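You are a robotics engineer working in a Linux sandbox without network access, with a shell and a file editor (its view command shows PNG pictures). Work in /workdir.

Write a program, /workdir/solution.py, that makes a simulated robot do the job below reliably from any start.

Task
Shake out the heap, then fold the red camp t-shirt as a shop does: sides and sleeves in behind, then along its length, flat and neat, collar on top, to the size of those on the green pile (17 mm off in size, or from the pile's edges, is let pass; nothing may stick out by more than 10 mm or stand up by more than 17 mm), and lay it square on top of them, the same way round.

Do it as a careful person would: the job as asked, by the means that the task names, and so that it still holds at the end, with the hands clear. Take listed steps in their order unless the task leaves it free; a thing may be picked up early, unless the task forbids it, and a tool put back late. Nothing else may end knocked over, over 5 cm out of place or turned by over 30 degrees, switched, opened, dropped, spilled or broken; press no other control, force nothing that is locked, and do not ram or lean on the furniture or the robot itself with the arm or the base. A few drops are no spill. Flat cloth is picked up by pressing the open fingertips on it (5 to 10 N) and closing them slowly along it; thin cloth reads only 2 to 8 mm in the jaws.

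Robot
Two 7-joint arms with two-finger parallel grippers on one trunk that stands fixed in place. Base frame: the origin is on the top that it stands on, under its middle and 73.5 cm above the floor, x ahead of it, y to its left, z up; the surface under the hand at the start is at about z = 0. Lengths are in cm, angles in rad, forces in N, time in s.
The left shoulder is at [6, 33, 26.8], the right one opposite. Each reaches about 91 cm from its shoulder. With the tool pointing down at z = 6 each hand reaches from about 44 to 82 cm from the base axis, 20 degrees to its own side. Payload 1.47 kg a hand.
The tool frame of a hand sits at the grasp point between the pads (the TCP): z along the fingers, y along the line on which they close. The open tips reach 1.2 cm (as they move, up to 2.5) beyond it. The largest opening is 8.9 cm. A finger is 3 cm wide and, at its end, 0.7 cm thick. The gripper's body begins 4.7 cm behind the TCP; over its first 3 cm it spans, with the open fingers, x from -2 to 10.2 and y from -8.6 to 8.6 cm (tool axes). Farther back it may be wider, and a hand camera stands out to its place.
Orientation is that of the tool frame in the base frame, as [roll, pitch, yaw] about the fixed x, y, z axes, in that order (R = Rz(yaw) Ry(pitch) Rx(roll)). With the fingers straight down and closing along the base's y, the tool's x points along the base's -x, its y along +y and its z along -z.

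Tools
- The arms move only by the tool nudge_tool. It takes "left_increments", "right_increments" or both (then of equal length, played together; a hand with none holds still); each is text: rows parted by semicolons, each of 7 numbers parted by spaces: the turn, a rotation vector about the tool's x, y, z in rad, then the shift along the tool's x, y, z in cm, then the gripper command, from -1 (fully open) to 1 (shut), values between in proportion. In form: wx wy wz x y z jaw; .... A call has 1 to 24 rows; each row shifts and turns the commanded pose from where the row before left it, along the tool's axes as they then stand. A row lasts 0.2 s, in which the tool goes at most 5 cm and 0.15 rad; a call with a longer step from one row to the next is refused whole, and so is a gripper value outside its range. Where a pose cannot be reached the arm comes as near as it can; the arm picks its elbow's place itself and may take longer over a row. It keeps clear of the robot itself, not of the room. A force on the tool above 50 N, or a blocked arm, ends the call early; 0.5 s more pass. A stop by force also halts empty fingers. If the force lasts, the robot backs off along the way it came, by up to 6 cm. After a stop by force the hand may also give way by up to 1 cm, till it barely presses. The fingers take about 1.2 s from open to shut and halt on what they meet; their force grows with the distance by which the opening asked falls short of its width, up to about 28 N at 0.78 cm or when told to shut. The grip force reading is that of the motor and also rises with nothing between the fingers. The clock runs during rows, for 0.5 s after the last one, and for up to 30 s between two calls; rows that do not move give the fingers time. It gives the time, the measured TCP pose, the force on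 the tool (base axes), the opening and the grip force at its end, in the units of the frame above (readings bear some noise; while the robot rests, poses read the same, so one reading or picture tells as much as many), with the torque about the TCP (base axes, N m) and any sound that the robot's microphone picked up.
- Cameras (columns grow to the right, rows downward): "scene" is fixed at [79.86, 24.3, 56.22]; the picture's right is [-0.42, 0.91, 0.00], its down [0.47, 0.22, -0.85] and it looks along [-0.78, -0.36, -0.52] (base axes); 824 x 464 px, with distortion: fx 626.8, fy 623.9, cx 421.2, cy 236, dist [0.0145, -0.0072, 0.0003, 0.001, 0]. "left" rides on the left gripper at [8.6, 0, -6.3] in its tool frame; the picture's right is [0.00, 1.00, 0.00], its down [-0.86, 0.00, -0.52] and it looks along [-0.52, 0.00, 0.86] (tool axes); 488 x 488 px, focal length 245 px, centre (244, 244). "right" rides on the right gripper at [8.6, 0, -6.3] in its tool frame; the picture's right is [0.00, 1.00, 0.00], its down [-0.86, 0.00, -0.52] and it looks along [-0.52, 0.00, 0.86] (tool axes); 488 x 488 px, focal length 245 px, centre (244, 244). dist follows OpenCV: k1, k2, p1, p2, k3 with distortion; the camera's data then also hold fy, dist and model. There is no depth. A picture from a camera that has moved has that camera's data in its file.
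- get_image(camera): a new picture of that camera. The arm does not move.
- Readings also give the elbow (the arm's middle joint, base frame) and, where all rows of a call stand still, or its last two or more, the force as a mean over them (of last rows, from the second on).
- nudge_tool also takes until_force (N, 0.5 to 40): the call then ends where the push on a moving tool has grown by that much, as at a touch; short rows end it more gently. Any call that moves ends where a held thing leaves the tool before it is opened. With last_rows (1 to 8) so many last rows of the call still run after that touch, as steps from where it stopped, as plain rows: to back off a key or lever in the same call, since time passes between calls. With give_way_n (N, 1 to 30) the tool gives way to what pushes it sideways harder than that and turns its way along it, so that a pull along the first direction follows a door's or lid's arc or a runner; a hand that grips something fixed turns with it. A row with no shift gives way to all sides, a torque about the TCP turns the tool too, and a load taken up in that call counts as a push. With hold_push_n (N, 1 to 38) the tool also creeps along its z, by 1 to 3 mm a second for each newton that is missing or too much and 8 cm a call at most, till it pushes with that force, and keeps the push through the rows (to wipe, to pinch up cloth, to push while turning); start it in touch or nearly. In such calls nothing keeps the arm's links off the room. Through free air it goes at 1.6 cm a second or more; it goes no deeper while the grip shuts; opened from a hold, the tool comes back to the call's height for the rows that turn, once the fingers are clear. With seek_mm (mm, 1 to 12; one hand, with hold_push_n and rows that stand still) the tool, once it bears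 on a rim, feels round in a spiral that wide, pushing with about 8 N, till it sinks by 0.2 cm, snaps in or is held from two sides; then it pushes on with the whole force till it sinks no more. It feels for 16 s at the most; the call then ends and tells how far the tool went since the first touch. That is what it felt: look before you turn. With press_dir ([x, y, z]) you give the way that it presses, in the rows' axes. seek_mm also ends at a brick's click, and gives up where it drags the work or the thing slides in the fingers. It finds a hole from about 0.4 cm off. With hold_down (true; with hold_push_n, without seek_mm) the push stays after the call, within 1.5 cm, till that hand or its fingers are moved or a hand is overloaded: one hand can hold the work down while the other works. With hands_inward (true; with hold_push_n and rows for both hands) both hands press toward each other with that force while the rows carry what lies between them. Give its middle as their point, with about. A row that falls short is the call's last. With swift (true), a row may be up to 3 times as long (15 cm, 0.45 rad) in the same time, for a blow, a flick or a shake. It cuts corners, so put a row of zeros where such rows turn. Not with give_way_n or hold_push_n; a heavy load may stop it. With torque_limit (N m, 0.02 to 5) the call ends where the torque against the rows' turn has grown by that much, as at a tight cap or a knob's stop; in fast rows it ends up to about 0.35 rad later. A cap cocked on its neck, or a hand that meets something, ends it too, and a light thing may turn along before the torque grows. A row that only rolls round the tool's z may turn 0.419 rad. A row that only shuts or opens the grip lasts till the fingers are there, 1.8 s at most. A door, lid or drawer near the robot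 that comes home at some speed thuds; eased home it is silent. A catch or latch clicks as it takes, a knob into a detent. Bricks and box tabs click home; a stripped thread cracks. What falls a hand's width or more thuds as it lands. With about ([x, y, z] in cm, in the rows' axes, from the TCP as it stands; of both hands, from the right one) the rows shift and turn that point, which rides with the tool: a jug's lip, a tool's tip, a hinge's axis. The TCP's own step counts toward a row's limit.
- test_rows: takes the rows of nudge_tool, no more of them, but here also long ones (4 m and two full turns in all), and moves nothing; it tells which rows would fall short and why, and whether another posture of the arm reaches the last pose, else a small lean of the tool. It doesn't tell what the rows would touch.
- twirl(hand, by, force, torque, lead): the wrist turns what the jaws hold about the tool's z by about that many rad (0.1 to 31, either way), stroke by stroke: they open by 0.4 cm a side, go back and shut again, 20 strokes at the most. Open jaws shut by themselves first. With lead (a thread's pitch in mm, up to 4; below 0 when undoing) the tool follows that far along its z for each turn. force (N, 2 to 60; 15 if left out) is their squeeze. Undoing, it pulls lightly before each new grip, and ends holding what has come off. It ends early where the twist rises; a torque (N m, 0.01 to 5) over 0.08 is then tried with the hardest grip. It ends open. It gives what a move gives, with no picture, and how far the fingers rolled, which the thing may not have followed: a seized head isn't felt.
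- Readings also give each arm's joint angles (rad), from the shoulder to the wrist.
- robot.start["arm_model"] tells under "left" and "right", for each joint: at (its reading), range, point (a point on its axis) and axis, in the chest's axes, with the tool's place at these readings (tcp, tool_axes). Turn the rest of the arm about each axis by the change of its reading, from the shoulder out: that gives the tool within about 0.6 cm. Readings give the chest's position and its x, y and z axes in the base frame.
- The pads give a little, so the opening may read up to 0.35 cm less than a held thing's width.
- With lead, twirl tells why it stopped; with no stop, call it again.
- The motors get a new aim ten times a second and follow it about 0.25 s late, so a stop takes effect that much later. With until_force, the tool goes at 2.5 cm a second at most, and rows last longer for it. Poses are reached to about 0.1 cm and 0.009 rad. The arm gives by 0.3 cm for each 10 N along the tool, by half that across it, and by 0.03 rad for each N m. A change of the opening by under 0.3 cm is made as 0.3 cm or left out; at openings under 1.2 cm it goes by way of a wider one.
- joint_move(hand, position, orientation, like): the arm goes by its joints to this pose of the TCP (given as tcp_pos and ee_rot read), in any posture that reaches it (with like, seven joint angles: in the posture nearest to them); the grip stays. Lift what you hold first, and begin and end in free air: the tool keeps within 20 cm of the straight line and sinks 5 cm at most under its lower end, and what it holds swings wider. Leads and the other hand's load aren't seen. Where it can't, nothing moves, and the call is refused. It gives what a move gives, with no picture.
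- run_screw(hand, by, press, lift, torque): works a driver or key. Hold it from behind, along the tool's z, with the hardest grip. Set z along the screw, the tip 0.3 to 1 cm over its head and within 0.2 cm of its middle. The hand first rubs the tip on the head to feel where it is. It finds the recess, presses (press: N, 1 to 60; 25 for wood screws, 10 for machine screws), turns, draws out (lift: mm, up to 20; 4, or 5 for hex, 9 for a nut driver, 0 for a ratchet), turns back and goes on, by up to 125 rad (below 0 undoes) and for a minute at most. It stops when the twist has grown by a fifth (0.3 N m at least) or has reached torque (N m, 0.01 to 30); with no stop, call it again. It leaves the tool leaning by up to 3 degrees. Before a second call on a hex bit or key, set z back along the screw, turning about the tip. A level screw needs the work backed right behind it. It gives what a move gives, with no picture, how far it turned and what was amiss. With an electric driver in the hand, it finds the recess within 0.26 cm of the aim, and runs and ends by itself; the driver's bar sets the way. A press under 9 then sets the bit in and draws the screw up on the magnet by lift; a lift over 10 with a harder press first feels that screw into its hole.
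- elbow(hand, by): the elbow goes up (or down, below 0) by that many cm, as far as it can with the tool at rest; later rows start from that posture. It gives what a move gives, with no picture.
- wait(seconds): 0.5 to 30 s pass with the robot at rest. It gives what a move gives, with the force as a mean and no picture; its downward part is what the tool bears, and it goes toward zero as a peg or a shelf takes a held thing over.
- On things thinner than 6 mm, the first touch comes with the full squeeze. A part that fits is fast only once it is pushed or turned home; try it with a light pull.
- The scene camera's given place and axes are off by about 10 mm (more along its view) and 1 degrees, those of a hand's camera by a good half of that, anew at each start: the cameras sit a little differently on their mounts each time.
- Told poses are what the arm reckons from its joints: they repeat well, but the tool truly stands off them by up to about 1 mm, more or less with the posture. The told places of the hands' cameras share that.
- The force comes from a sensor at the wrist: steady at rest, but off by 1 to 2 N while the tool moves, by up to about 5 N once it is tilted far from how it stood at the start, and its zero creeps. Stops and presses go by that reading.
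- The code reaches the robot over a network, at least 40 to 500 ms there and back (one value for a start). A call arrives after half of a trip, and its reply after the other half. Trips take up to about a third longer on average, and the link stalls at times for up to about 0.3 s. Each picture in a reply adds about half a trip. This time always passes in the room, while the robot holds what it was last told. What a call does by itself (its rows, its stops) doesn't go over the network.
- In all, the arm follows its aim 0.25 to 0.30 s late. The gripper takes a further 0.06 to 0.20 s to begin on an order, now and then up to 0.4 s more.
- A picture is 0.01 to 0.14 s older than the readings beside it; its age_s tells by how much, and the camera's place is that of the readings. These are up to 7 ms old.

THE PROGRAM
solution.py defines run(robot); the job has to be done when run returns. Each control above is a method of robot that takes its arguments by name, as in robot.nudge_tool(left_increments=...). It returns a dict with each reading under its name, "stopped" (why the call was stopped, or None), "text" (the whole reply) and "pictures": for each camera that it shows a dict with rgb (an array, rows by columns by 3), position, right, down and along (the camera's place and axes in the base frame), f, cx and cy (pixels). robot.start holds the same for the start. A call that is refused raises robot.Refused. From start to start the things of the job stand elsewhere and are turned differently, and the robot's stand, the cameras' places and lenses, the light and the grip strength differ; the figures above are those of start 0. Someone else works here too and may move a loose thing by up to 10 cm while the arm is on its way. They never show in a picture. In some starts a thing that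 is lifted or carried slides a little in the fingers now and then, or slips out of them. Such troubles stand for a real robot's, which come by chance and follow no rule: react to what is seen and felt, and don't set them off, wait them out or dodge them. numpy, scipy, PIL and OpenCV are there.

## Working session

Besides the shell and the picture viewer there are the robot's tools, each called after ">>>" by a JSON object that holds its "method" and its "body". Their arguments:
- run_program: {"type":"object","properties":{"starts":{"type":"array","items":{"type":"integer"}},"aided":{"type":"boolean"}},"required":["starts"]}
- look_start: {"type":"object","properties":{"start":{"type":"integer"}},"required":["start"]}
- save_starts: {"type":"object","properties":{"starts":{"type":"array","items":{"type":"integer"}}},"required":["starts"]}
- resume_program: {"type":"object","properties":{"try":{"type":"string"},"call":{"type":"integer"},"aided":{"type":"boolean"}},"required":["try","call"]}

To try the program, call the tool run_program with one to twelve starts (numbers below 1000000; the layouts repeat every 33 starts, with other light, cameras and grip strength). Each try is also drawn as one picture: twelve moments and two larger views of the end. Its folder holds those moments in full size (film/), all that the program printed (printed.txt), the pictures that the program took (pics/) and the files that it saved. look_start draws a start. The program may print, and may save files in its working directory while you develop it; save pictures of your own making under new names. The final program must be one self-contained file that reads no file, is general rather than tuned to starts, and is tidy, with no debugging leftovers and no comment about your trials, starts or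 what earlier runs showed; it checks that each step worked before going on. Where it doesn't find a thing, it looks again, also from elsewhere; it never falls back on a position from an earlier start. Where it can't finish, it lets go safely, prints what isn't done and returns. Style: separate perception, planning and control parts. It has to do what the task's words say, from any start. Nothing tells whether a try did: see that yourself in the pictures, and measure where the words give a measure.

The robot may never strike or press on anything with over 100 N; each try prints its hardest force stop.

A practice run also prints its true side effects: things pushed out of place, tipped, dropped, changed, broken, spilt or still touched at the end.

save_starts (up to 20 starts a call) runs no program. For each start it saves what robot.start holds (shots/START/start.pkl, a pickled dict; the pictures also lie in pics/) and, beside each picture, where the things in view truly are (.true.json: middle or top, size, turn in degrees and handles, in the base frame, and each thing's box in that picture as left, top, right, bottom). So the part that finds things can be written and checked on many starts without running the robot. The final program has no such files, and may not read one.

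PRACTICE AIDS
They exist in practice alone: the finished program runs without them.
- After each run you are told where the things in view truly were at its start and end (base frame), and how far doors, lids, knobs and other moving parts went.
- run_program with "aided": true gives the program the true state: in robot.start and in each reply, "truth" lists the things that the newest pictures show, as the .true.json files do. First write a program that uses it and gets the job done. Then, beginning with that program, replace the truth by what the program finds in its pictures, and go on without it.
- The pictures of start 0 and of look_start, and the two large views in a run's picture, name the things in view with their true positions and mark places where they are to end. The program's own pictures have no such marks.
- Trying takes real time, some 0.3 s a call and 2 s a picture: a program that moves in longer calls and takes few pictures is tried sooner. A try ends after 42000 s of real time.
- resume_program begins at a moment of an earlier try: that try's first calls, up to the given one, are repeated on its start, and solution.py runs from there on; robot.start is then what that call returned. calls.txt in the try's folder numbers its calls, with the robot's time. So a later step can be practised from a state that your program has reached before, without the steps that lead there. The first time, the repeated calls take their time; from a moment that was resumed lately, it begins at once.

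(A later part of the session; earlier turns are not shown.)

View /workdir/dev/m.png

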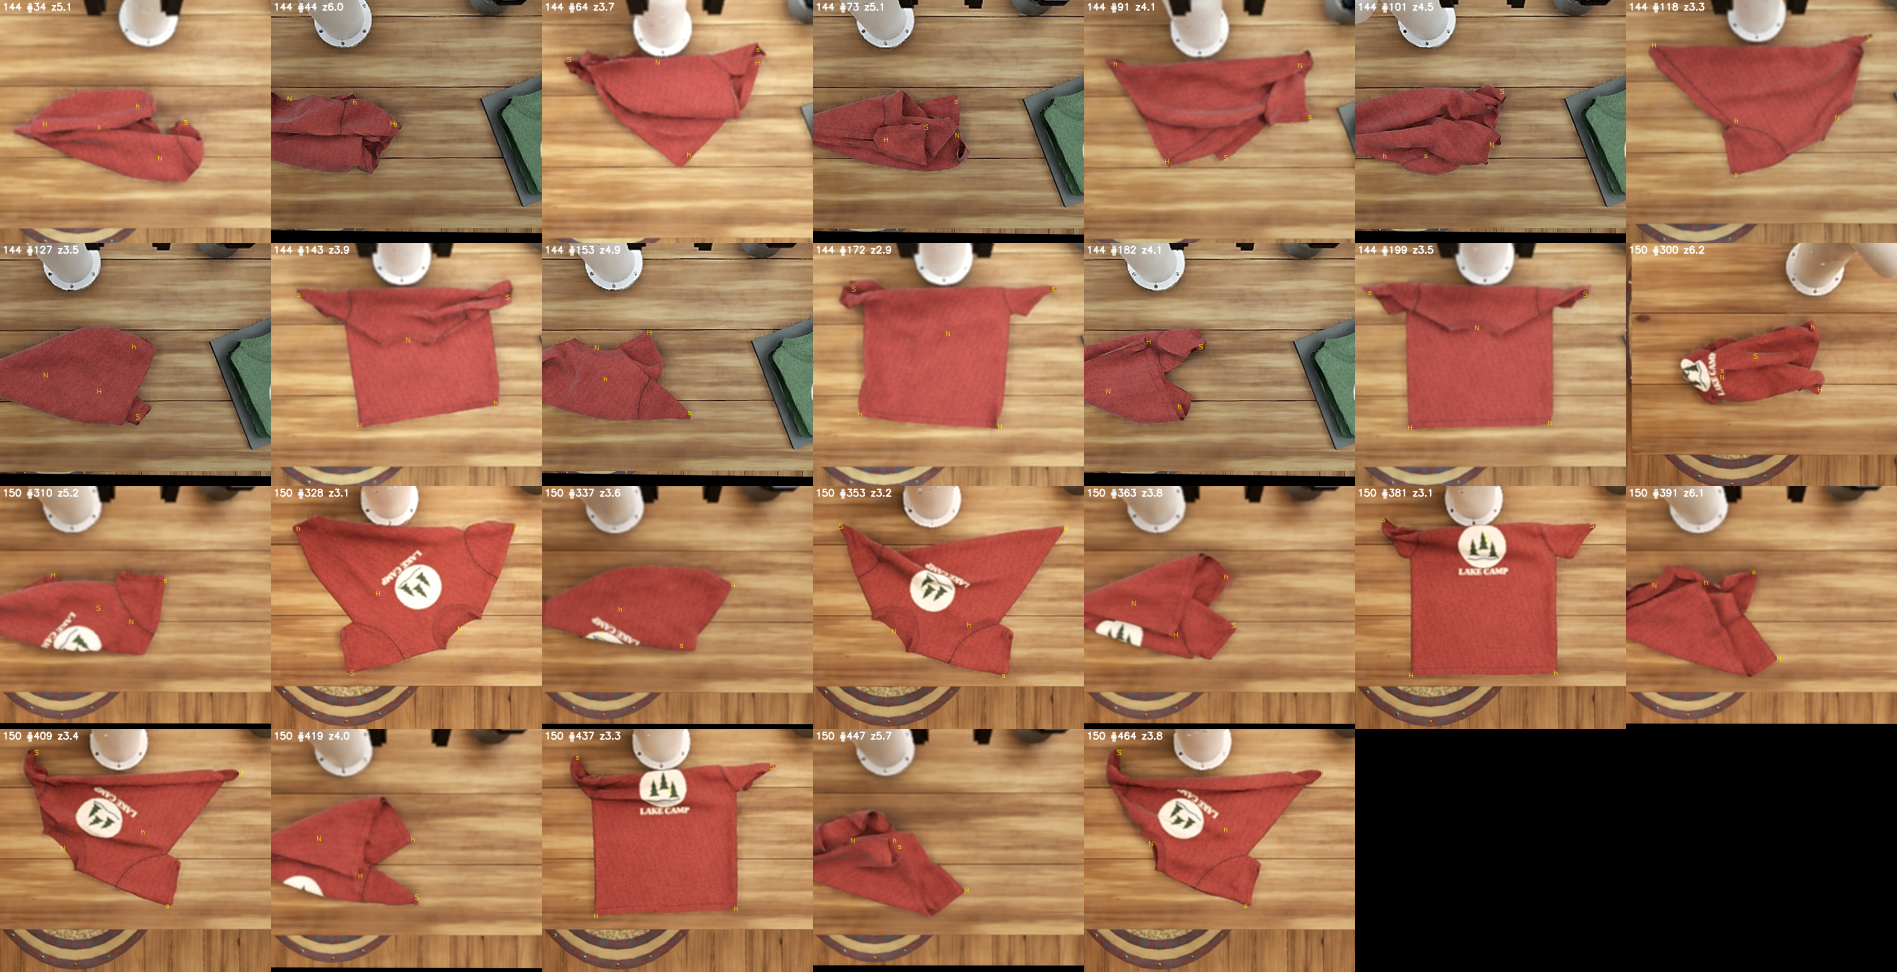

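```bash
cd /workdir && wc -l src/*.py && cat src/a_head.py src/f_job.py
```

```text
   76 src/a_head.py
  218 src/b_maps.py
  213 src/c_things.py
  118 src/d0_pose.py
   78 src/d1_sites.py
  354 src/d2_moves.py
  201 src/e_control.py
  341 src/f_job.py
 1599 total
"""Shake out the red t-shirt, fold it as a shop does and lay it on the green pile.

Lengths are in cm and angles in rad, in the robot's base frame. The file has four parts:
perception (pictures to maps and poses), planning (where to grip and which way to go),
control (hand motions) and the job, which ties them together and checks every step.
"""
import math
from contextlib import suppress
from dataclasses import dataclass, replace
from itertools import product
from typing import Callable

import cv2
import numpy as np
from scipy import ndimage
from scipy.optimize import least_squares
from scipy.spatial.transform import Rotation

LEFT, RIGHT = HANDS = ("left", "right")
SIDE = {LEFT: 1, RIGHT: -1}
SHOULDER = {LEFT: np.array([6.0, 33.0]), RIGHT: np.array([6.0, -33.0])}
rad = math.radians


class Setback(Exception):
    """A step did not go as planned."""


class Lost(Exception):
    """Something that the job needs cannot be found."""


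class Miss(Setback):
    """The fingers shut on nothing."""


class OutOfReach(Setback):
    """The arms find no way for a move."""


def unit(v):
    return np.asarray(v, float) / (np.linalg.norm(v) + 1e-9)


def perp(v):
    return np.array([-v[1], v[0]])


def heading(v):
    return math.atan2(v[1], v[0])


def direction(angle):
    return np.array([math.cos(angle), math.sin(angle)])


def near_angle(angle, reference, period):
    return angle + period * round((reference - angle) / period)


def dense(polygon, step=1.0):
    """Evenly spaced points round a polygon."""
    ends = zip(polygon, np.roll(polygon, -1, axis=0))
    return np.vstack([np.linspace(a, b, math.ceil(np.linalg.norm(b - a) / step), endpoint=False) for a, b in ends])


def mirrored(half):
    """The closed, symmetric polygon of which one half is given."""
    half = np.array(half, float)
    return np.vstack([half, half[::-1] * [-1, 1]])


def other(hand):
    return LEFT if hand == RIGHT else RIGHT


# ---------------------------------------------------------------- the job

ATTEMPTS = 25
PATIENCE, TIME_LIMIT = 1800.0, 2400.0  # s; until then a flaw means folding anew, and a new attempt may begin
OPEN_AREA = 865.0  # the shirt covers at least this when it is draped from two opposite corners
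SPREADING = 0.6  # the strip is folded this much narrower than the pile, as it widens when it is handled
RIM = 0.45  # a folded shirt's rounded edges reach this far beyond what is seen of its top, and its collar three times as far


class Job:
    """The steps of the job. Each begins with a look that checks what the step before has left."""

    def __init__(self, robot):
        self.hands = Hands(robot)
        self.mounts = self.table = self.room = self.airing = self.folding = self.spread = self.view = None
        self.places, self.flaws = {}, {}

    # looking

    def survey(self):
        pictures = []
        for leg in SURVEY:
            self.hands.travel(leg)
            pictures += [(hand, self.hands.picture(hand)) for hand in HANDS]
        self.mounts = calibrate(pictures)
        views = [View(hand, picture, self.mounts[hand]) for hand, picture in pictures]
        self.table = find_table(views)
        for colour in ("red", "green"):
            found = filter(None, (find_cloth(view, 4.0, colour, grow(self.table, 3)) for view in views))
            best = max(found, key=lambda cloth: (cloth.whole, area(cloth.mask)), default=None)
            self.places[colour] = best.middle() if best else np.array(LOOKOUTS[0], float)

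    def look(self, xy, height, turn):
        hand = LEFT if xy[1] > 14 or RIGHT in self.hands.shut() else RIGHT
        self.hands.travel({hand: view_pose(hand, xy, height, SIDE[hand] * math.pi + turn)})
        self.view = View(hand, self.hands.picture(hand), self.mounts[hand])
        return self.view

    def seek(self, colour, z, height, turn=0.0):
        """Finds a shirt from straight above, where it was last or else from other places."""
        for xy in [self.places[colour]] + LOOKOUTS:
            cloth = find_cloth(self.look(xy, height, turn), z, colour, grow(self.table, 6))
            for _ in range(2):
                if cloth and not (cloth.whole and np.linalg.norm(cloth.middle() - xy) < height / 7):
                    xy = cloth.middle()
                    cloth = find_cloth(self.look(xy, height, turn), z, colour, grow(self.table, 6))
            if cloth:
                self.places[colour] = np.asarray(xy, float)
                return cloth
        raise Lost(f"no {colour} cloth is to be seen on the table")

    def shirt(self, site, z, height=58.0):
        return self.seek("red", z, height, heading(site.ahead))

    def locate_pile(self):
        for turn in (0.0, 0.6, -0.6):
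            cloth = self.seek("green", PILE_TOP - 0.6, 50.0, turn)
            if cloth.whole and 280 < area(cloth.mask) < 520 and area(cloth.printed) > 25:
                box = cloth.folded_box(cloth.toward_print())
                pile = Box(box.at(0, -RIM), box.ahead, box.width + 2 * RIM, box.length + 3 * RIM)
                if not self.room or pile.size_error(self.room.pile) < 1.2:
                    self.room = Room(self.table, pile)
                    return
        raise Setback("the top of the green pile is not in full view")

    def flat_shirt(self):
        """The shirt as it lies on its front at the folding site, and how much of its outline is in place."""
        cloth = self.shirt(self.folding, 0.5)
        hem = self.spread.frame() if self.spread else find_hem(cloth, -self.folding.ahead)
        if cloth.shows_front():
            raise Setback("the shirt lies on its back")
        if not hem:
            raise Setback("the hem does not lie straight")
        self.spread, share = fit_spread(cloth, hem, self.table)
        return cloth, share

    def demand(self, what, error, limit):
        """Asks for neatness. Once time is short a flaw is only noted, so that the shirt still ends folded."""
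        if error > limit:
            self.flaws[what] = f"{what} is {error:.1f} cm off"
            if self.hands.time() < PATIENCE:
                raise Setback(self.flaws[what])

    # opening out

    def take(self, moves):
        return self.hands.take(move for move in moves if self.room.admits(move.preview()))

    def release(self, ways, steps):
        self.hands.release([retreats(hand, self.hands.pose(hand), way, steps, self.room) for hand, way in ways.items()])

    def persist(self, step, *arguments):
        """Repeats a step whose pinch has missed, each time deeper into the cloth."""
        for depth in (0.0, 0.5, 1.0):
            try:
                return step(*arguments, depth)
            except Miss:
                continue
        raise Setback("the fingers do not get hold of the cloth")

    def trail(self, way, depth):
        """Lifts the shirt by its farthest tip in a way, shakes it and trails it, so that the opposite tip lies free."""
        cloth = self.shirt(self.airing, 1.0)
        self.hands.carry(self.take(bundle_lifts(cloth, way, self.airing, self.room, depth)))
        self.places["red"] = self.airing.at(-4, 15)
        if LEFT in self.hands.shut():
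            raise Setback("the shirt had to be fetched with the left hand")
        self.hands.shake(12.0)
        self.hands.carry(trail_legs(self.airing, self.hands.pose(RIGHT).yaw), slack=10.0)

    def take_far_tip(self, depth):
        holding = self.hands.pose(RIGHT)
        view = self.look(self.airing.at(10, 15), 50.0, heading(self.airing.ahead))
        cloth = find_cloth(view, 0.6, "red", grow(self.table, 6))
        if not cloth:
            raise Setback("the shirt has not come along")
        corner = cloth.corner(lambda points: np.linalg.norm(points - holding.xy, axis=1))
        self.hands.carry(self.take(tip_lifts(corner, holding, self.airing, depth)))

    def take_sleeves(self, depth):
        """The draped shirt's farthest tip is a sleeve; of its near corners the other sleeve is the farther from it."""
        cloth = self.shirt(self.airing, 0.6)
        far = cloth.corner(lambda points: self.airing.local(points)[:, 1] + 0.3 * np.abs(self.airing.local(points)[:, 0]))
        ends = [cloth.corner(lambda points: points @ (self.airing.outward(hand) - 0.5 * self.airing.ahead)) for hand in HANDS]
        near = max(ends, key=lambda end: np.linalg.norm(end[0] - far[0]))
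        self.hands.carry(self.take(corner_lifts([far, near], self.airing, CORNER_HANG, depth)))

    def take_hem(self, outward, depth):
        cloth = self.shirt(self.airing, 0.6)
        hem = find_hem(cloth, outward)
        if not hem:
            raise Setback("the hem does not lie free")
        self.hands.carry(self.take(hem_lifts(cloth, hem, self.folding, depth)))

    def drape(self, site, widest, hang):
        """Stretches and shakes the shirt that hangs from both hands, and lays it down toward the robot."""
        self.hands.stretch(parted(self.hands.poses(HANDS), widest), 1.8)
        width = self.hands.width()
        self.hands.shake(7.0)
        self.hands.raise_elbows()
        self.hands.carry(lay_legs(site, self.hands.poses(HANDS), width, hang), step=3.6, slack=6.0)
        self.release({hand: -site.ahead for hand in HANDS}, sweep_off(3.2 if site is self.folding else 2.0))
        self.places["red"], self.spread = site.at(0, hang / 2), None

    def air(self):
        """Drapes the shirt from two corners; gives it, and its hem where that lies free on the far side."""
        self.drape(self.airing, 47.0, CORNER_HANG)
        cloth = self.shirt(self.airing, 0.6)
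        return cloth, find_hem(cloth, self.airing.ahead)

    def open_out(self):
        """From any state to one in which the shirt lies on its back with the hem free on the far side.

        Draped from a sleeve and the opposite hem corner, the shirt shows which side is up and where its sleeves are.
        Draped from those it is turned over, with its collar often hiding the print. Other tips bring up the other side.
        """
        ahead = self.airing.ahead
        way = near_left = unit(self.airing.outward(LEFT) - 0.5 * ahead)
        self.persist(self.trail, near_left)
        self.release({RIGHT: self.airing.outward(RIGHT)}, sweep_off(2.0))
        for _ in range(6):
            self.persist(self.trail, way)
            self.persist(self.take_far_tip)
            cloth, hem = self.air()
            turned = not hem and not cloth.shows_front() and area(cloth.mask) > OPEN_AREA
            if turned:
                self.persist(self.take_sleeves)
                cloth, hem = self.air()
            if hem and (cloth.lies_face_up(hem) or turned and not cloth.shows_front()):
                return
            way = near_left if hem or turned else ahead
        raise Setback("the shirt does not come open")

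    def pull_sleeves(self, depth):
        cloth, _ = self.flat_shirt()
        lift, goals = self.take(sleeve_pulls(cloth, self.spread, self.room, depth))
        self.hands.carry([lift])
        self.hands.stretch(goals, 1.4)
        self.release({hand: self.spread.frame().outward(hand) for hand in HANDS}, sweep_off(3.0))

    def smooth_out(self):
        """Draws the sleeves out and tells whether the shirt is fit to be folded; the folds hide a turned-over cuff."""
        for pulls, enough in enumerate((0.85, 0.5, 0.4)):
            if pulls:
                self.persist(self.pull_sleeves)
            cloth, share = self.flat_shirt()
            cover = sleeve_cover(cloth, self.spread, self.table)
            if share < 0.8 or np.linalg.norm(self.spread.axes[1]) < 0.965 or cover < 0.25:
                break
            if cover > enough:
                return True
        return False

    def lay_flat(self):
        for outward in (self.airing.ahead, -self.folding.ahead, -self.folding.ahead):
            self.persist(self.take_hem, outward)
            self.drape(self.folding, 28.8, HEM_HANG)
            if self.smooth_out():
                return
        raise Setback("the shirt does not lie flat")

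    # folding

    def fold_parts(self, side, parts, depth):
        cloth, half = self.shirt(self.folding, 0.5), (self.room.pile.width - SPREADING) / 2
        if side == LEFT:
            errors = half_widths(cloth, self.spread.frame(), RIGHT) - half
            self.demand("the first side", max(errors.max(), -0.6 * errors.min()), 1.5)
            half -= np.clip(np.median(errors), -0.25, 0.8)
        self.hands.carry(self.take(side_folds(cloth, self.spread, side, parts, half, self.room, depth)), step=3.5)
        self.release({hand: -self.spread.frame().outward(side) for hand in self.hands.shut()}, sweep_off(2.2))

    def fold_side(self, side):
        """Folds a side in with both hands, or part by part where there is room for one hand only."""
        try:
            self.persist(self.fold_parts, side, ("sleeve", "hem"))
        except OutOfReach:
            for part in ("hem", "sleeve"):
                self.persist(self.fold_parts, side, (part,))

    def strip(self):
        cloth = self.shirt(self.folding, 0.8)
        return cloth, find_strip(cloth, self.spread.frame().ahead)

    def draw_in(self, depth):
        """Where the shoulders hang over the table's edge, takes them back onto it."""
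        cloth, strip = self.strip()
        self.demand("the width", abs(strip.width + SPREADING / 2 - self.room.pile.width), 1.7)
        if overhang(strip, self.room) > 1.5:
            self.hands.carry(self.take(strip_pleats(cloth, strip, self.room, depth)), step=2.5)
            self.release({hand: strip.outward(hand) for hand in HANDS}, SLIP_OUT)

    def fold_length(self, depth):
        cloth, strip = self.strip()
        self.hands.carry(self.take(length_folds(cloth, strip, self.room, depth)), step=3.5)
        self.places["red"] = (self.hands.pose(LEFT).xy + self.hands.pose(RIGHT).xy) / 2 + 8 * strip.ahead
        self.release({hand: -strip.ahead for hand in HANDS}, sweep_off(4.8))

    def packet(self, z, ahead):
        cloth = self.seek("red", z, 40.5 + z)
        if not cloth.shows_front():
            raise Setback("the shirt's front is not on top")
        packet = cloth.folded_box(ahead)
        self.demand("an edge", cloth.jut(packet), 1.0)
        return cloth, packet

    def stack(self, depth):
        self.locate_pile()
        cloth, packet = self.packet(1.8, self.spread.frame().ahead)
        self.demand("the size", replace(packet, length=packet.length - 0.5).size_error(self.room.pile), 1.8)
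        lift = self.take(packet_lifts(cloth, packet, depth))
        held, pile = self.hands.poses(HANDS), self.room.pile
        self.hands.carry(lift, step=3.5)
        legs = self.hands.first_reachable(stackings(packet, held, replace(pile, centre=pile.at(0.25, 0))))
        self.places["red"] = pile.centre
        self.hands.carry(legs[:2], step=3.0)
        self.hands.raise_elbows()
        self.hands.carry(legs[2:], step=2.0)
        self.release({hand: pile.outward(hand) for hand in HANDS}, UNHOOK)

    def check_landing(self):
        if np.linalg.norm(self.seek("red", PILE_TOP + 1.8, PILE_TOP + 42.3).middle() - self.room.pile.centre) > 3.0:
            raise Setback("the shirt has not come to lie on the pile")

    def flatten(self):
        pile = self.room.pile
        places = pat_places(pile)
        for hand in sorted(HANDS, key=lambda hand: abs(np.linalg.norm(pile.centre - SHOULDER[hand]) - 45)):
            places = [pose.xy for pose in pat_poses(hand, pile, places) if not self.hands.pat(hand, pose)]

    def inspect(self):
        """Checks the stacked shirt against where the pile was, and against what is still to be seen of it."""
        self.flaws, pile = {}, self.room.pile
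        cloth, packet = self.packet(PILE_TOP + 1.8, pile.ahead)
        self.demand("the size", packet.size_error(pile), 1.5)
        self.demand("the place", np.abs(pile.local(packet.corners()) - pile.local(pile.corners())).max(), 1.6)
        green = find_cloth(self.view, PILE_TOP, "green", self.table & (distance_map(pile.centre) < 26))
        if green:
            self.demand("the pile's edge", -np.percentile(clearance(packet.mask())[green.mask], 1), 1.7)

    # the whole

    def attempt(self):
        if not self.room:
            self.locate_pile()
        self.airing = self.room.airing_site()
        self.open_out()
        with suppress(Setback):
            self.locate_pile()
        self.folding = self.room.folding_site()
        self.lay_flat()
        for side in (RIGHT, LEFT):
            self.fold_side(side)
        self.persist(self.draw_in)
        self.persist(self.fold_length)
        self.persist(self.stack)
        self.check_landing()
        with suppress(Setback):
            self.flatten()
        self.inspect()

    def put_down(self):
        """Lays down what the hands still hold and takes them clear."""
        holding = [hand for hand in self.hands.shut() if hand not in self.hands.empty()]
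        carrier = next((hand for hand in holding[::-1] if self.hands.pose(hand).tip[2] > 14), None)
        for _ in range(3):
            try:
                others = [hand for hand in self.hands.shut() if hand != carrier]
                if others:
                    self.hands.open(others)
                self.hands.travel({})
                if carrier in self.hands.shut():
                    self.hands.move(put_down_legs(carrier, self.hands.pose(carrier), self.airing), slack=math.inf)
                    self.hands.open([carrier])
                    self.places["red"] = self.airing.at(0, 15)
                return self.hands.travel({})
            except Setback as setback:
                print("While letting go:", setback)


def run(robot):
    job = Job(robot)
    try:
        job.survey()
        for _ in range(ATTEMPTS):
            try:
                job.attempt()
                break
            except Setback as setback:
                if job.hands.time() > TIME_LIMIT:
                    raise
                print("Starting again:", setback)
                job.put_down()
        else:
            raise Setback("no attempt came to its end")
        flaws = ", ".join(job.flaws.values())
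        print(f"Not done neatly: {flaws}." if flaws else "The red shirt lies folded on the green pile.")
    except (Lost, Setback) as trouble:
        print(f"Not done, the shirt is not folded and stacked: {trouble}.")
    finally:
        job.put_down()
```

```bash
cd /workdir && cat src/b_maps.py src/c_things.py
```

```text
# ---------------------------------------------------------------- perception: maps

CELL = 0.2
ORIGIN = np.array([-6.0, -76.0])
MAP_SHAPE = (450, 760)
GRID = ORIGIN + CELL * np.moveaxis(np.indices(MAP_SHAPE), 0, -1)
CLEAR_ROWS = 282  # below this row a hand camera sees its own fingers
RED, GREEN, PALE = 0.5, -0.18, 0.33  # limits of View.tint and View.pallor


def to_cell(xy):
    """Column and row of a place on the map."""
    return ((np.asarray(xy) - ORIGIN) / CELL)[..., ::-1]


def to_place(cell):
    return np.asarray(cell, float)[..., ::-1] * CELL + ORIGIN


def sample(image, xy, outside=0.0):
    cell = to_cell(xy)
    return ndimage.map_coordinates(image, [cell[..., 1], cell[..., 0]], output=float, order=1, cval=outside)


def blur(image, cm):
    return cv2.GaussianBlur(image.astype(np.float32), (0, 0), cm / CELL)


def disc(cm):
    size = 2 * round(cm / CELL) + 1
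    return cv2.getStructuringElement(cv2.MORPH_ELLIPSE, (size, size))


def grow(mask, cm):
    return cv2.dilate(mask.astype(np.uint8), disc(cm)) > 0


def shrink(mask, cm):
    return cv2.erode(mask.astype(np.uint8), disc(cm)) > 0


def largest_patch(mask):
    count, labels, stats, _ = cv2.connectedComponentsWithStats(mask.astype(np.uint8))
    return labels == 1 + np.argmax(stats[1:, cv2.CC_STAT_AREA]) if count > 1 else mask


def hull(mask):
    filled = np.zeros(mask.shape, np.uint8)
    if mask.any():
        cv2.fillConvexPoly(filled, cv2.convexHull(cv2.findNonZero(mask.astype(np.uint8))), 1)
    return filled > 0


def area(mask):
    return float(np.count_nonzero(mask)) * CELL ** 2


def clearance(mask):
    """Distance to the mask's outline: positive inside, negative outside."""
    inside = cv2.distanceTransform(mask.astype(np.uint8), cv2.DIST_L2, 5)
    outside = cv2.distanceTransform((~mask).astype(np.uint8), cv2.DIST_L2, 5)
    return np.clip(CELL * np.where(mask, inside - 0.5, 0.5 - outside), -100, 100)


def distance_map(xy):
    return np.linalg.norm(GRID - xy, axis=-1)


def outline(mask):
    contours, _ = cv2.findContours(mask.astype(np.uint8), cv2.RETR_EXTERNAL, cv2.CHAIN_APPROX_NONE)
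    return to_place(max(contours, key=len)[:, 0])


class View:
    """A hand camera's picture; mount is the camera's turn and shift from its told place."""

    def __init__(self, hand, picture, mount):
        self.hand, self.picture, self.rgb = hand, picture, np.asarray(picture["rgb"])
        told = np.array([picture["right"], picture["down"], picture["along"]], float).T
        self.axes = told @ Rotation.from_rotvec(mount[:3]).as_matrix()
        self.eye = np.array(picture["position"], float) + told @ mount[3:]
        self.centre = np.array([picture["cx"], picture["cy"]]) - 0.5
        self.focal = picture["f"]

    def pixel(self, xy, z):
        local = (xy - self.eye[:2]) @ self.axes[:2] + (z - self.eye[2]) * self.axes[2]
        return self.centre + self.focal * local[..., :2] / np.maximum(local[..., 2:], 1e-3)

    def place(self, pixel, z):
        ray = (pixel - self.centre) / self.focal @ self.axes[:, :2].T + self.axes[:, 2]
        return self.eye[:2] + ray[..., :2] * (z - self.eye[2]) / ray[..., 2:]

    def from_above(self, image, z):
        """The image as a map of the plane at height z, and where that plane is in sight."""
        pixel = self.pixel(GRID, z).astype(np.float32)
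        seen = (pixel > 1).all(-1) & (pixel < [image.shape[1] - 2, CLEAR_ROWS]).all(-1)
        pixel = np.clip(pixel, -5, 5000)
        return cv2.remap(image, pixel, None, cv2.INTER_LINEAR, borderMode=cv2.BORDER_REPLICATE), seen

    def log_colour(self):
        return np.log(cv2.GaussianBlur(self.rgb.astype(np.float32), (0, 0), 0.6) + 6)

    def tint(self):
        """Positive on red and negative on green; wood, greys and shadows lie near zero."""
        colour = self.log_colour()
        tint = colour[..., 0] + colour[..., 2] - 2 * colour[..., 1]
        return tint - np.median(tint[:CLEAR_ROWS])

    def pallor(self):
        """Positive on white print, near or below zero on wood and on red cloth."""
        colour = self.log_colour()
        pallor = colour[..., 2] - colour[..., 0]
        return pallor - np.median(pallor[:CLEAR_ROWS])

    def grain(self):
        """The fine texture of the table's plane with even contrast, and where it is seen."""
        grey, seen = self.from_above(self.log_colour()[..., :2].mean(-1), 0.0)
        tint, _ = self.from_above(self.tint(), 0.0)
        fine = blur(grey, 0.2) - blur(grey, 1.0)
        cloth = grow(shrink((tint > RED) | (tint < GREEN), 1.0), 2.0)
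        return fine / np.sqrt(blur(fine ** 2, 2.0) + 2e-5), seen & ~cloth


def grain_matches(first, second, reach):
    """Places at which two grain maps show the same wood: both places and a weight matrix."""
    (a, seen_a), (b, seen_b) = first, second
    half, search = 20, round(reach / CELL)
    room = half + search
    usable = ndimage.minimum_filter(seen_a & seen_b, 2 * half + 1)
    usable[:room] = usable[-room:] = usable[:, :room] = usable[:, -room:] = False
    for row, col in np.argwhere(usable[::half, ::half]) * half:
        score = cv2.matchTemplate(b[row - room:row + room + 1, col - room:col + room + 1],
                                  a[row - half:row + half + 1, col - half:col + half + 1], cv2.TM_CCOEFF_NORMED)
        i, j = np.unravel_index(np.argmax(score), score.shape)
        if score[i, j] < 0.7 or not (0 < i < 2 * search and 0 < j < 2 * search):
            continue
        s = score[i - 1:i + 2, j - 1:j + 2]
        mixed = (s[0, 2] + s[2, 0] - s[0, 0] - s[2, 2]) / 4
        sharpness = np.array([[2 * s[1, 1] - s[0, 1] - s[2, 1], mixed], [mixed, 2 * s[1, 1] - s[1, 0] - s[1, 2]]])
        values, vectors = np.linalg.eigh(sharpness)
        if values[0] > 1e-3:
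            peak = np.linalg.solve(sharpness, [(s[2, 1] - s[0, 1]) / 2, (s[1, 2] - s[1, 0]) / 2])
            place = GRID[row, col]
            yield place, place + CELL * (np.array([i, j]) - search + np.clip(peak, -1, 1)), \
                vectors * np.sqrt(np.minimum(values / 0.1, 1)) @ vectors.T


def calibrate(pictures):
    """The mounts of both hand cameras that make the table's grain agree in all (hand, picture)."""
    spread = np.tile([0.012] * 3 + [0.6] * 3, 2)
    guess = np.zeros(12)

    def mounts_of(x):
        return dict(zip(HANDS, (x * spread).reshape(2, 6)))

    def views_of(x):
        return [View(hand, picture, mounts_of(x)[hand]) for hand, picture in pictures]

    for reach in (3.0, 1.0):
        views = views_of(guess)
        grains = [view.grain() for view in views]
        links = []
        for i in range(len(views)):
            for j in range(i):
                found = list(grain_matches(grains[i], grains[j], reach))
                if found:
                    a, b, weight = (np.array(column) for column in zip(*found))
                    links.append((i, j, views[i].pixel(a, 0.0), views[j].pixel(b, 0.0), weight))

        def misfit(x):
            now = views_of(x)
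            gaps = [np.einsum("nij,nj->ni", weight, now[i].place(a, 0.0) - now[j].place(b, 0.0)).ravel()
                    for i, j, a, b, weight in links]
            return np.concatenate(gaps + [0.1 * x])

        for tolerance in (0.1 * reach, 0.04):
            guess = least_squares(misfit, guess, loss="cauchy", f_scale=tolerance).x
    return mounts_of(guess)


def find_table(views):
    """Mask of the table top: the rectangle within which views from different places agree."""
    grains = [view.grain() for view in views]
    total, count = np.zeros(MAP_SHAPE), np.zeros(MAP_SHAPE)
    for i, (a, seen_a) in enumerate(grains):
        for b, seen_b in grains[:i]:
            both = seen_a & seen_b
            total += both * blur(a * b, 1.0) / np.sqrt(blur(a * a, 1.0) * blur(b * b, 1.0) + 1e-3)
            count += both
    agreement = total / np.maximum(count, 1)
    vote = np.where(count > 0, np.clip(agreement - 0.42, -0.3, 0.3), -0.01)
    for view in views:
        tint, seen = view.from_above(view.tint(), 3.0)
        for cloth in (tint > RED, tint < GREEN):
            vote[grow(largest_patch(shrink(cloth & seen, 1.0)), 4.0) & (vote < 0)] = 0.0
    mean = sum(grain * seen for grain, seen in grains) / np.maximum(sum(seen for _, seen in grains), 1)
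    slope_x, slope_y = np.gradient(mean)
    turn = np.angle((((slope_x + 1j * slope_y) ** 2)[agreement > 0.6]).sum()) / 2
    axes = np.array([direction(turn), perp(direction(turn))])
    steps = np.arange(-100, 100, 0.5)
    votes = sample(vote, np.stack(np.meshgrid(steps, steps, indexing="ij"), -1) @ axes)
    spans = [slice(0, len(steps)), slice(0, len(steps))]
    spans[1] = best_span(np.maximum(votes, -0.02).sum(0))
    for _ in range(3):
        spans[0] = best_span(votes[:, spans[1]].sum(1))
        spans[1] = best_span(votes[spans[0]].sum(0))
    along = GRID @ axes.T
    low, high = np.array([[steps[s.start], steps[s.stop - 1]] for s in spans]).T
    return ((along > low + 0.7) & (along < high - 0.7)).all(-1)


def best_span(values):
    """The slice of values with the greatest sum."""
    sums = np.concatenate([[0], np.cumsum(values)])
    stop = int(np.argmax(sums - np.minimum.accumulate(sums)))
    return slice(int(np.argmin(sums[:stop + 1])), max(stop, 1))


# ---------------------------------------------------------------- perception: pile and shirt

PILE_TOP = 5.1

# The outline of the flat shirt: across from its middle, and along from the hem.
HALF_WIDTH, LENGTH = 15.6, 42.0
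SLEEVE_TIP = np.array([24.8, 32.0])
OUTLINE = dense(mirrored([[HALF_WIDTH, 0.0], [HALF_WIDTH, 26.0], [19.2, 24.4], SLEEVE_TIP, [13.4, 38.1],
                          [5.3, 41.1], [4.5, LENGTH], [1.8, 41.1]]))


@dataclass
class Frame:
    """A place on the map with a direction; across counts to the left of ahead."""
    centre: np.ndarray
    ahead: np.ndarray

    def outward(self, hand):
        return SIDE[hand] * perp(self.ahead)

    def at(self, across, along):
        return self.centre + across * perp(self.ahead) + along * self.ahead

    def local(self, xy):
        return (xy - self.centre) @ np.array([perp(self.ahead), self.ahead]).T


@dataclass
class Box(Frame):
    width: float
    length: float

    def mask(self):
        return (np.abs(self.local(GRID)) < np.array([self.width, self.length]) / 2).all(-1)

    def corners(self):
        return np.array([self.at(a * self.width / 2, b * self.length / 2) for a, b in product((1, -1), repeat=2)])

    def end(self, which):
        """The middle of the end that lies ahead (1) or behind (-1)."""
        return self.at(0, which * self.length / 2)

    def size_error(self, model):
        return max(abs(self.width - model.width), abs(self.length - model.length))


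@dataclass
class Cloth:
    """A shirt on the map: all of it, its white print, and whether the picture holds all of it."""
    mask: np.ndarray
    printed: np.ndarray
    whole: bool

    def middle(self):
        return GRID[self.mask].mean(0)

    def shows_front(self):
        return area(self.printed) > 9.0

    def lies_face_up(self, hem):
        """Whether the print shows on the chest, and not just on a collar flap that has fallen over the back."""
        return area(self.printed & (hem.local(GRID)[..., 1] < 24.5)) > 1.5

    def edge(self, point, outward, band=1.2):
        """The outermost place of the cloth on the line through a point."""
        offsets = GRID[self.mask] - point
        offsets = offsets[np.abs(offsets @ perp(outward)) < band]
        if not len(offsets):
            raise Setback("the shirt is not where it should be")
        return point + outward * (np.percentile(offsets @ outward, 99) + 0.2)

    def corner(self, merit):
        """The outline's point that is best in merit and sharpness, and the way into the cloth."""
        points, kernel = outline(self.mask), disc(3.5).astype(np.float32)
        bluntness = sample(cv2.filter2D(self.mask.astype(np.float32), -1, kernel / kernel.sum()), points)
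        tip = points[np.argmax(merit(points) - 20 * bluntness)]
        return tip, unit(GRID[self.mask & (distance_map(tip) < 4)].mean(0) - tip)

    def box(self, ahead, play):
        """The tightest box round the cloth that points within play of the given way."""
        points = GRID[self.mask][::3]

        def box_for(turn, trim):
            axes = np.array([perp(direction(turn)), direction(turn)])
            low, high = np.percentile(points @ axes.T, [trim, 100 - trim], axis=0)
            return Box((low + high) / 2 @ axes, axes[1], *(high - low) * 100 / (100 - 2 * trim))

        turns = heading(ahead) + np.arange(-play, play + 1e-6, rad(0.5))
        sizes = [box.width * box.length for box in (box_for(turn, 2.0) for turn in turns)]
        return box_for(turns[np.argmin(ndimage.gaussian_filter1d(sizes, 3))], 0.4)

    def straight_edges(self, box):
        """A folded shirt's right side, left side and fold in its box, each as places (along it, outward)."""
        across, along = box.local(outline(self.mask)).T
        sides, end = np.abs(along) < box.length / 2 - 3, np.abs(across) < box.width / 2 - 2.5
        edges = [(sides & (across < 0), -along, -across), (sides & (across > 0), along, across),
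                 (end & (along > 0), -across, along)]
        if any(part.sum() < 10 for part, _, _ in edges):
            raise Setback("the folded shirt has no straight edges")
        return [(run[part], out[part]) for part, run, out in edges]

    def folded_box(self, ahead):
        """The box of a folded shirt whose collar points roughly against the given way."""
        box = self.box(ahead, rad(30))
        skew = np.mean([np.polyfit(run, out, 1)[0] for run, out in self.straight_edges(box)])
        return self.box(direction(heading(box.ahead) + skew), 0.0)

    def toward_print(self):
        return GRID[self.printed].mean(0) - self.middle()

    def jut(self, box):
        """How far anything sticks out beyond a folded shirt's straight edges."""
        return max(np.percentile(out, 99) - np.median(out) for _, out in self.straight_edges(box))


def emblems(pale, dyed):
    """The broad pale patches that the dyed cloth surrounds for the most part."""
    patches = grow(shrink(pale, 0.6), 1.0)
    count, labels = cv2.connectedComponents(patches.astype(np.uint8))
    rims = np.where(ndimage.binary_fill_holes(pale & patches) | patches, 0, ndimage.maximum_filter(labels, 7))
    shares = np.bincount(rims.ravel(), dyed.ravel(), count) / np.maximum(np.bincount(rims.ravel(), minlength=count), 1)
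    return patches & (shares > 0.5)[labels]


def find_cloth(view, z, colour, within):
    """The largest patch of red or green cloth, taken to lie at height z; None where there is none."""
    tint, seen = view.from_above(view.tint(), z)
    pallor, _ = view.from_above(view.pallor(), z)
    dyed = (tint > RED if colour == "red" else tint < GREEN) & seen & within
    dyed &= largest_patch(grow(shrink(dyed, 0.4), 1.0))
    pale = (pallor > PALE) & seen & ~dyed
    mask = ndimage.binary_fill_holes(dyed | (grow(pale, 0.4) & grow(emblems(pale, dyed), 4.0) & hull(dyed)))
    mask = largest_patch(shrink(grow(mask, 0.4), 0.4))
    if area(mask) < 60:
        return None
    return Cloth(mask, pale & shrink(mask, 0.6), not (grow(mask, 0.6) & ~seen).any())


def find_hem(cloth, outward):
    """The hem's middle and the way into the body, where the cloth ends in a hem on the given side."""
    a, b = (cloth.corner(lambda points: points @ (outward + side * perp(outward)))[0] for side in (1, -1))
    inward, width = perp(unit(b - a)), np.linalg.norm(b - a)
    hem = Frame((a + b) / 2, -np.sign(inward @ outward) * inward)
    across, along = hem.local(outline(cloth.mask)).T
    rim = along[(np.abs(across) < width / 2 - 4) & (along < 12)]
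    cuts = [across[np.abs(along - depth) < 0.3] for depth in (4, 11, 18)]
    if not (24 < width < 35 and len(rim) and all(len(cut) for cut in cuts)):
        return None
    tube = all(26 < np.ptp(cut) < 34 and abs(cut.max() + cut.min()) < 10 for cut in cuts)
    return hem if tube and np.ptp(rim) < 2.0 else None


@dataclass
class Spread:
    """The spread shirt: the middle of its hem, and the steps for 1 cm across and along it."""
    hem: np.ndarray
    axes: np.ndarray

    def at(self, across, along):
        return self.hem + np.array([across, along]) @ self.axes

    def frame(self):
        return Frame(self.hem, unit(self.axes[1]))


def fit_spread(cloth, hem, table):
    """Lays the flat shirt's outline on the cloth; also gives the share of the body's outline that fits."""
    depth = clearance(cloth.mask)

    def spread_of(x):
        along = direction(x[2])
        return Spread(x[:2], np.array([(1 + x[3]) * perp(along) + x[5] * along, (1 + x[4]) * along]))

    def misfit(x):
        spread = spread_of(x)
        return np.concatenate([sample(depth, spread.hem + points @ spread.axes, -20.0), 12 * x[3:]])

    guess = np.array([*hem.centre, heading(hem.ahead), 0, 0, 0])
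    points = OUTLINE[sample(table, hem.centre + OUTLINE @ spread_of(guess).axes) > 0.5]
    for tolerance in (2.0, 0.7, 0.3):
        guess = least_squares(misfit, guess, loss="cauchy", f_scale=tolerance, x_scale=[1, 1] + [0.05] * 4).x
    body = (points[:, 1] < 22) | (np.abs(points[:, 0]) < 9)
    return spread_of(guess), float(np.mean(np.abs(misfit(guess)[:-3][body]) < 1.0))


def sleeve_tip(cloth, spread, side):
    frame = spread.frame()
    way = frame.outward(side) + 0.3 * frame.ahead
    return cloth.corner(lambda points: 1.5 * points @ way - 50 * (frame.local(points)[:, 1] < 22))[0]


def sleeve_cover(cloth, spread, table):
    """How much of its place on the table the less spread sleeve covers, between 0 and 1."""
    corners = np.array([[HALF_WIDTH, 26.5], [19.0, 25.2], SLEEVE_TIP - [0.6, 0.2], [HALF_WIDTH, 36.2]])
    inside = np.vstack([dense(corners.mean(0) + (corners - corners.mean(0)) * share, 0.5) for share in (1.0, 0.8, 0.6)])
    return min(sample(cloth.mask | ~table, spread.hem + inside * [side, 1] @ spread.axes).mean() for side in (1, -1))


def find_strip(cloth, ahead):
    """The box of the shirt with its sides folded in, on the line through the middles of its two ends."""
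    box = cloth.box(ahead, rad(20))
    hem, shoulders = (sum(cloth.edge(box.at(0, along), box.outward(hand), 2.5) for hand in HANDS) / 2
                      for along in (4 - box.length / 2, box.length / 2 - 8))
    axis = unit(shoulders - hem)
    box = cloth.box(axis, 0.0)
    return replace(box, centre=hem + axis * ((box.centre - hem) @ axis))


def half_widths(cloth, frame, side):
    """How far a folded side lies from the shirt's middle, from the hem to the shoulder."""
    return np.array([abs(frame.local(cloth.edge(frame.at(0, along), frame.outward(side)))[0]) for along in range(2, 35, 2)])
```

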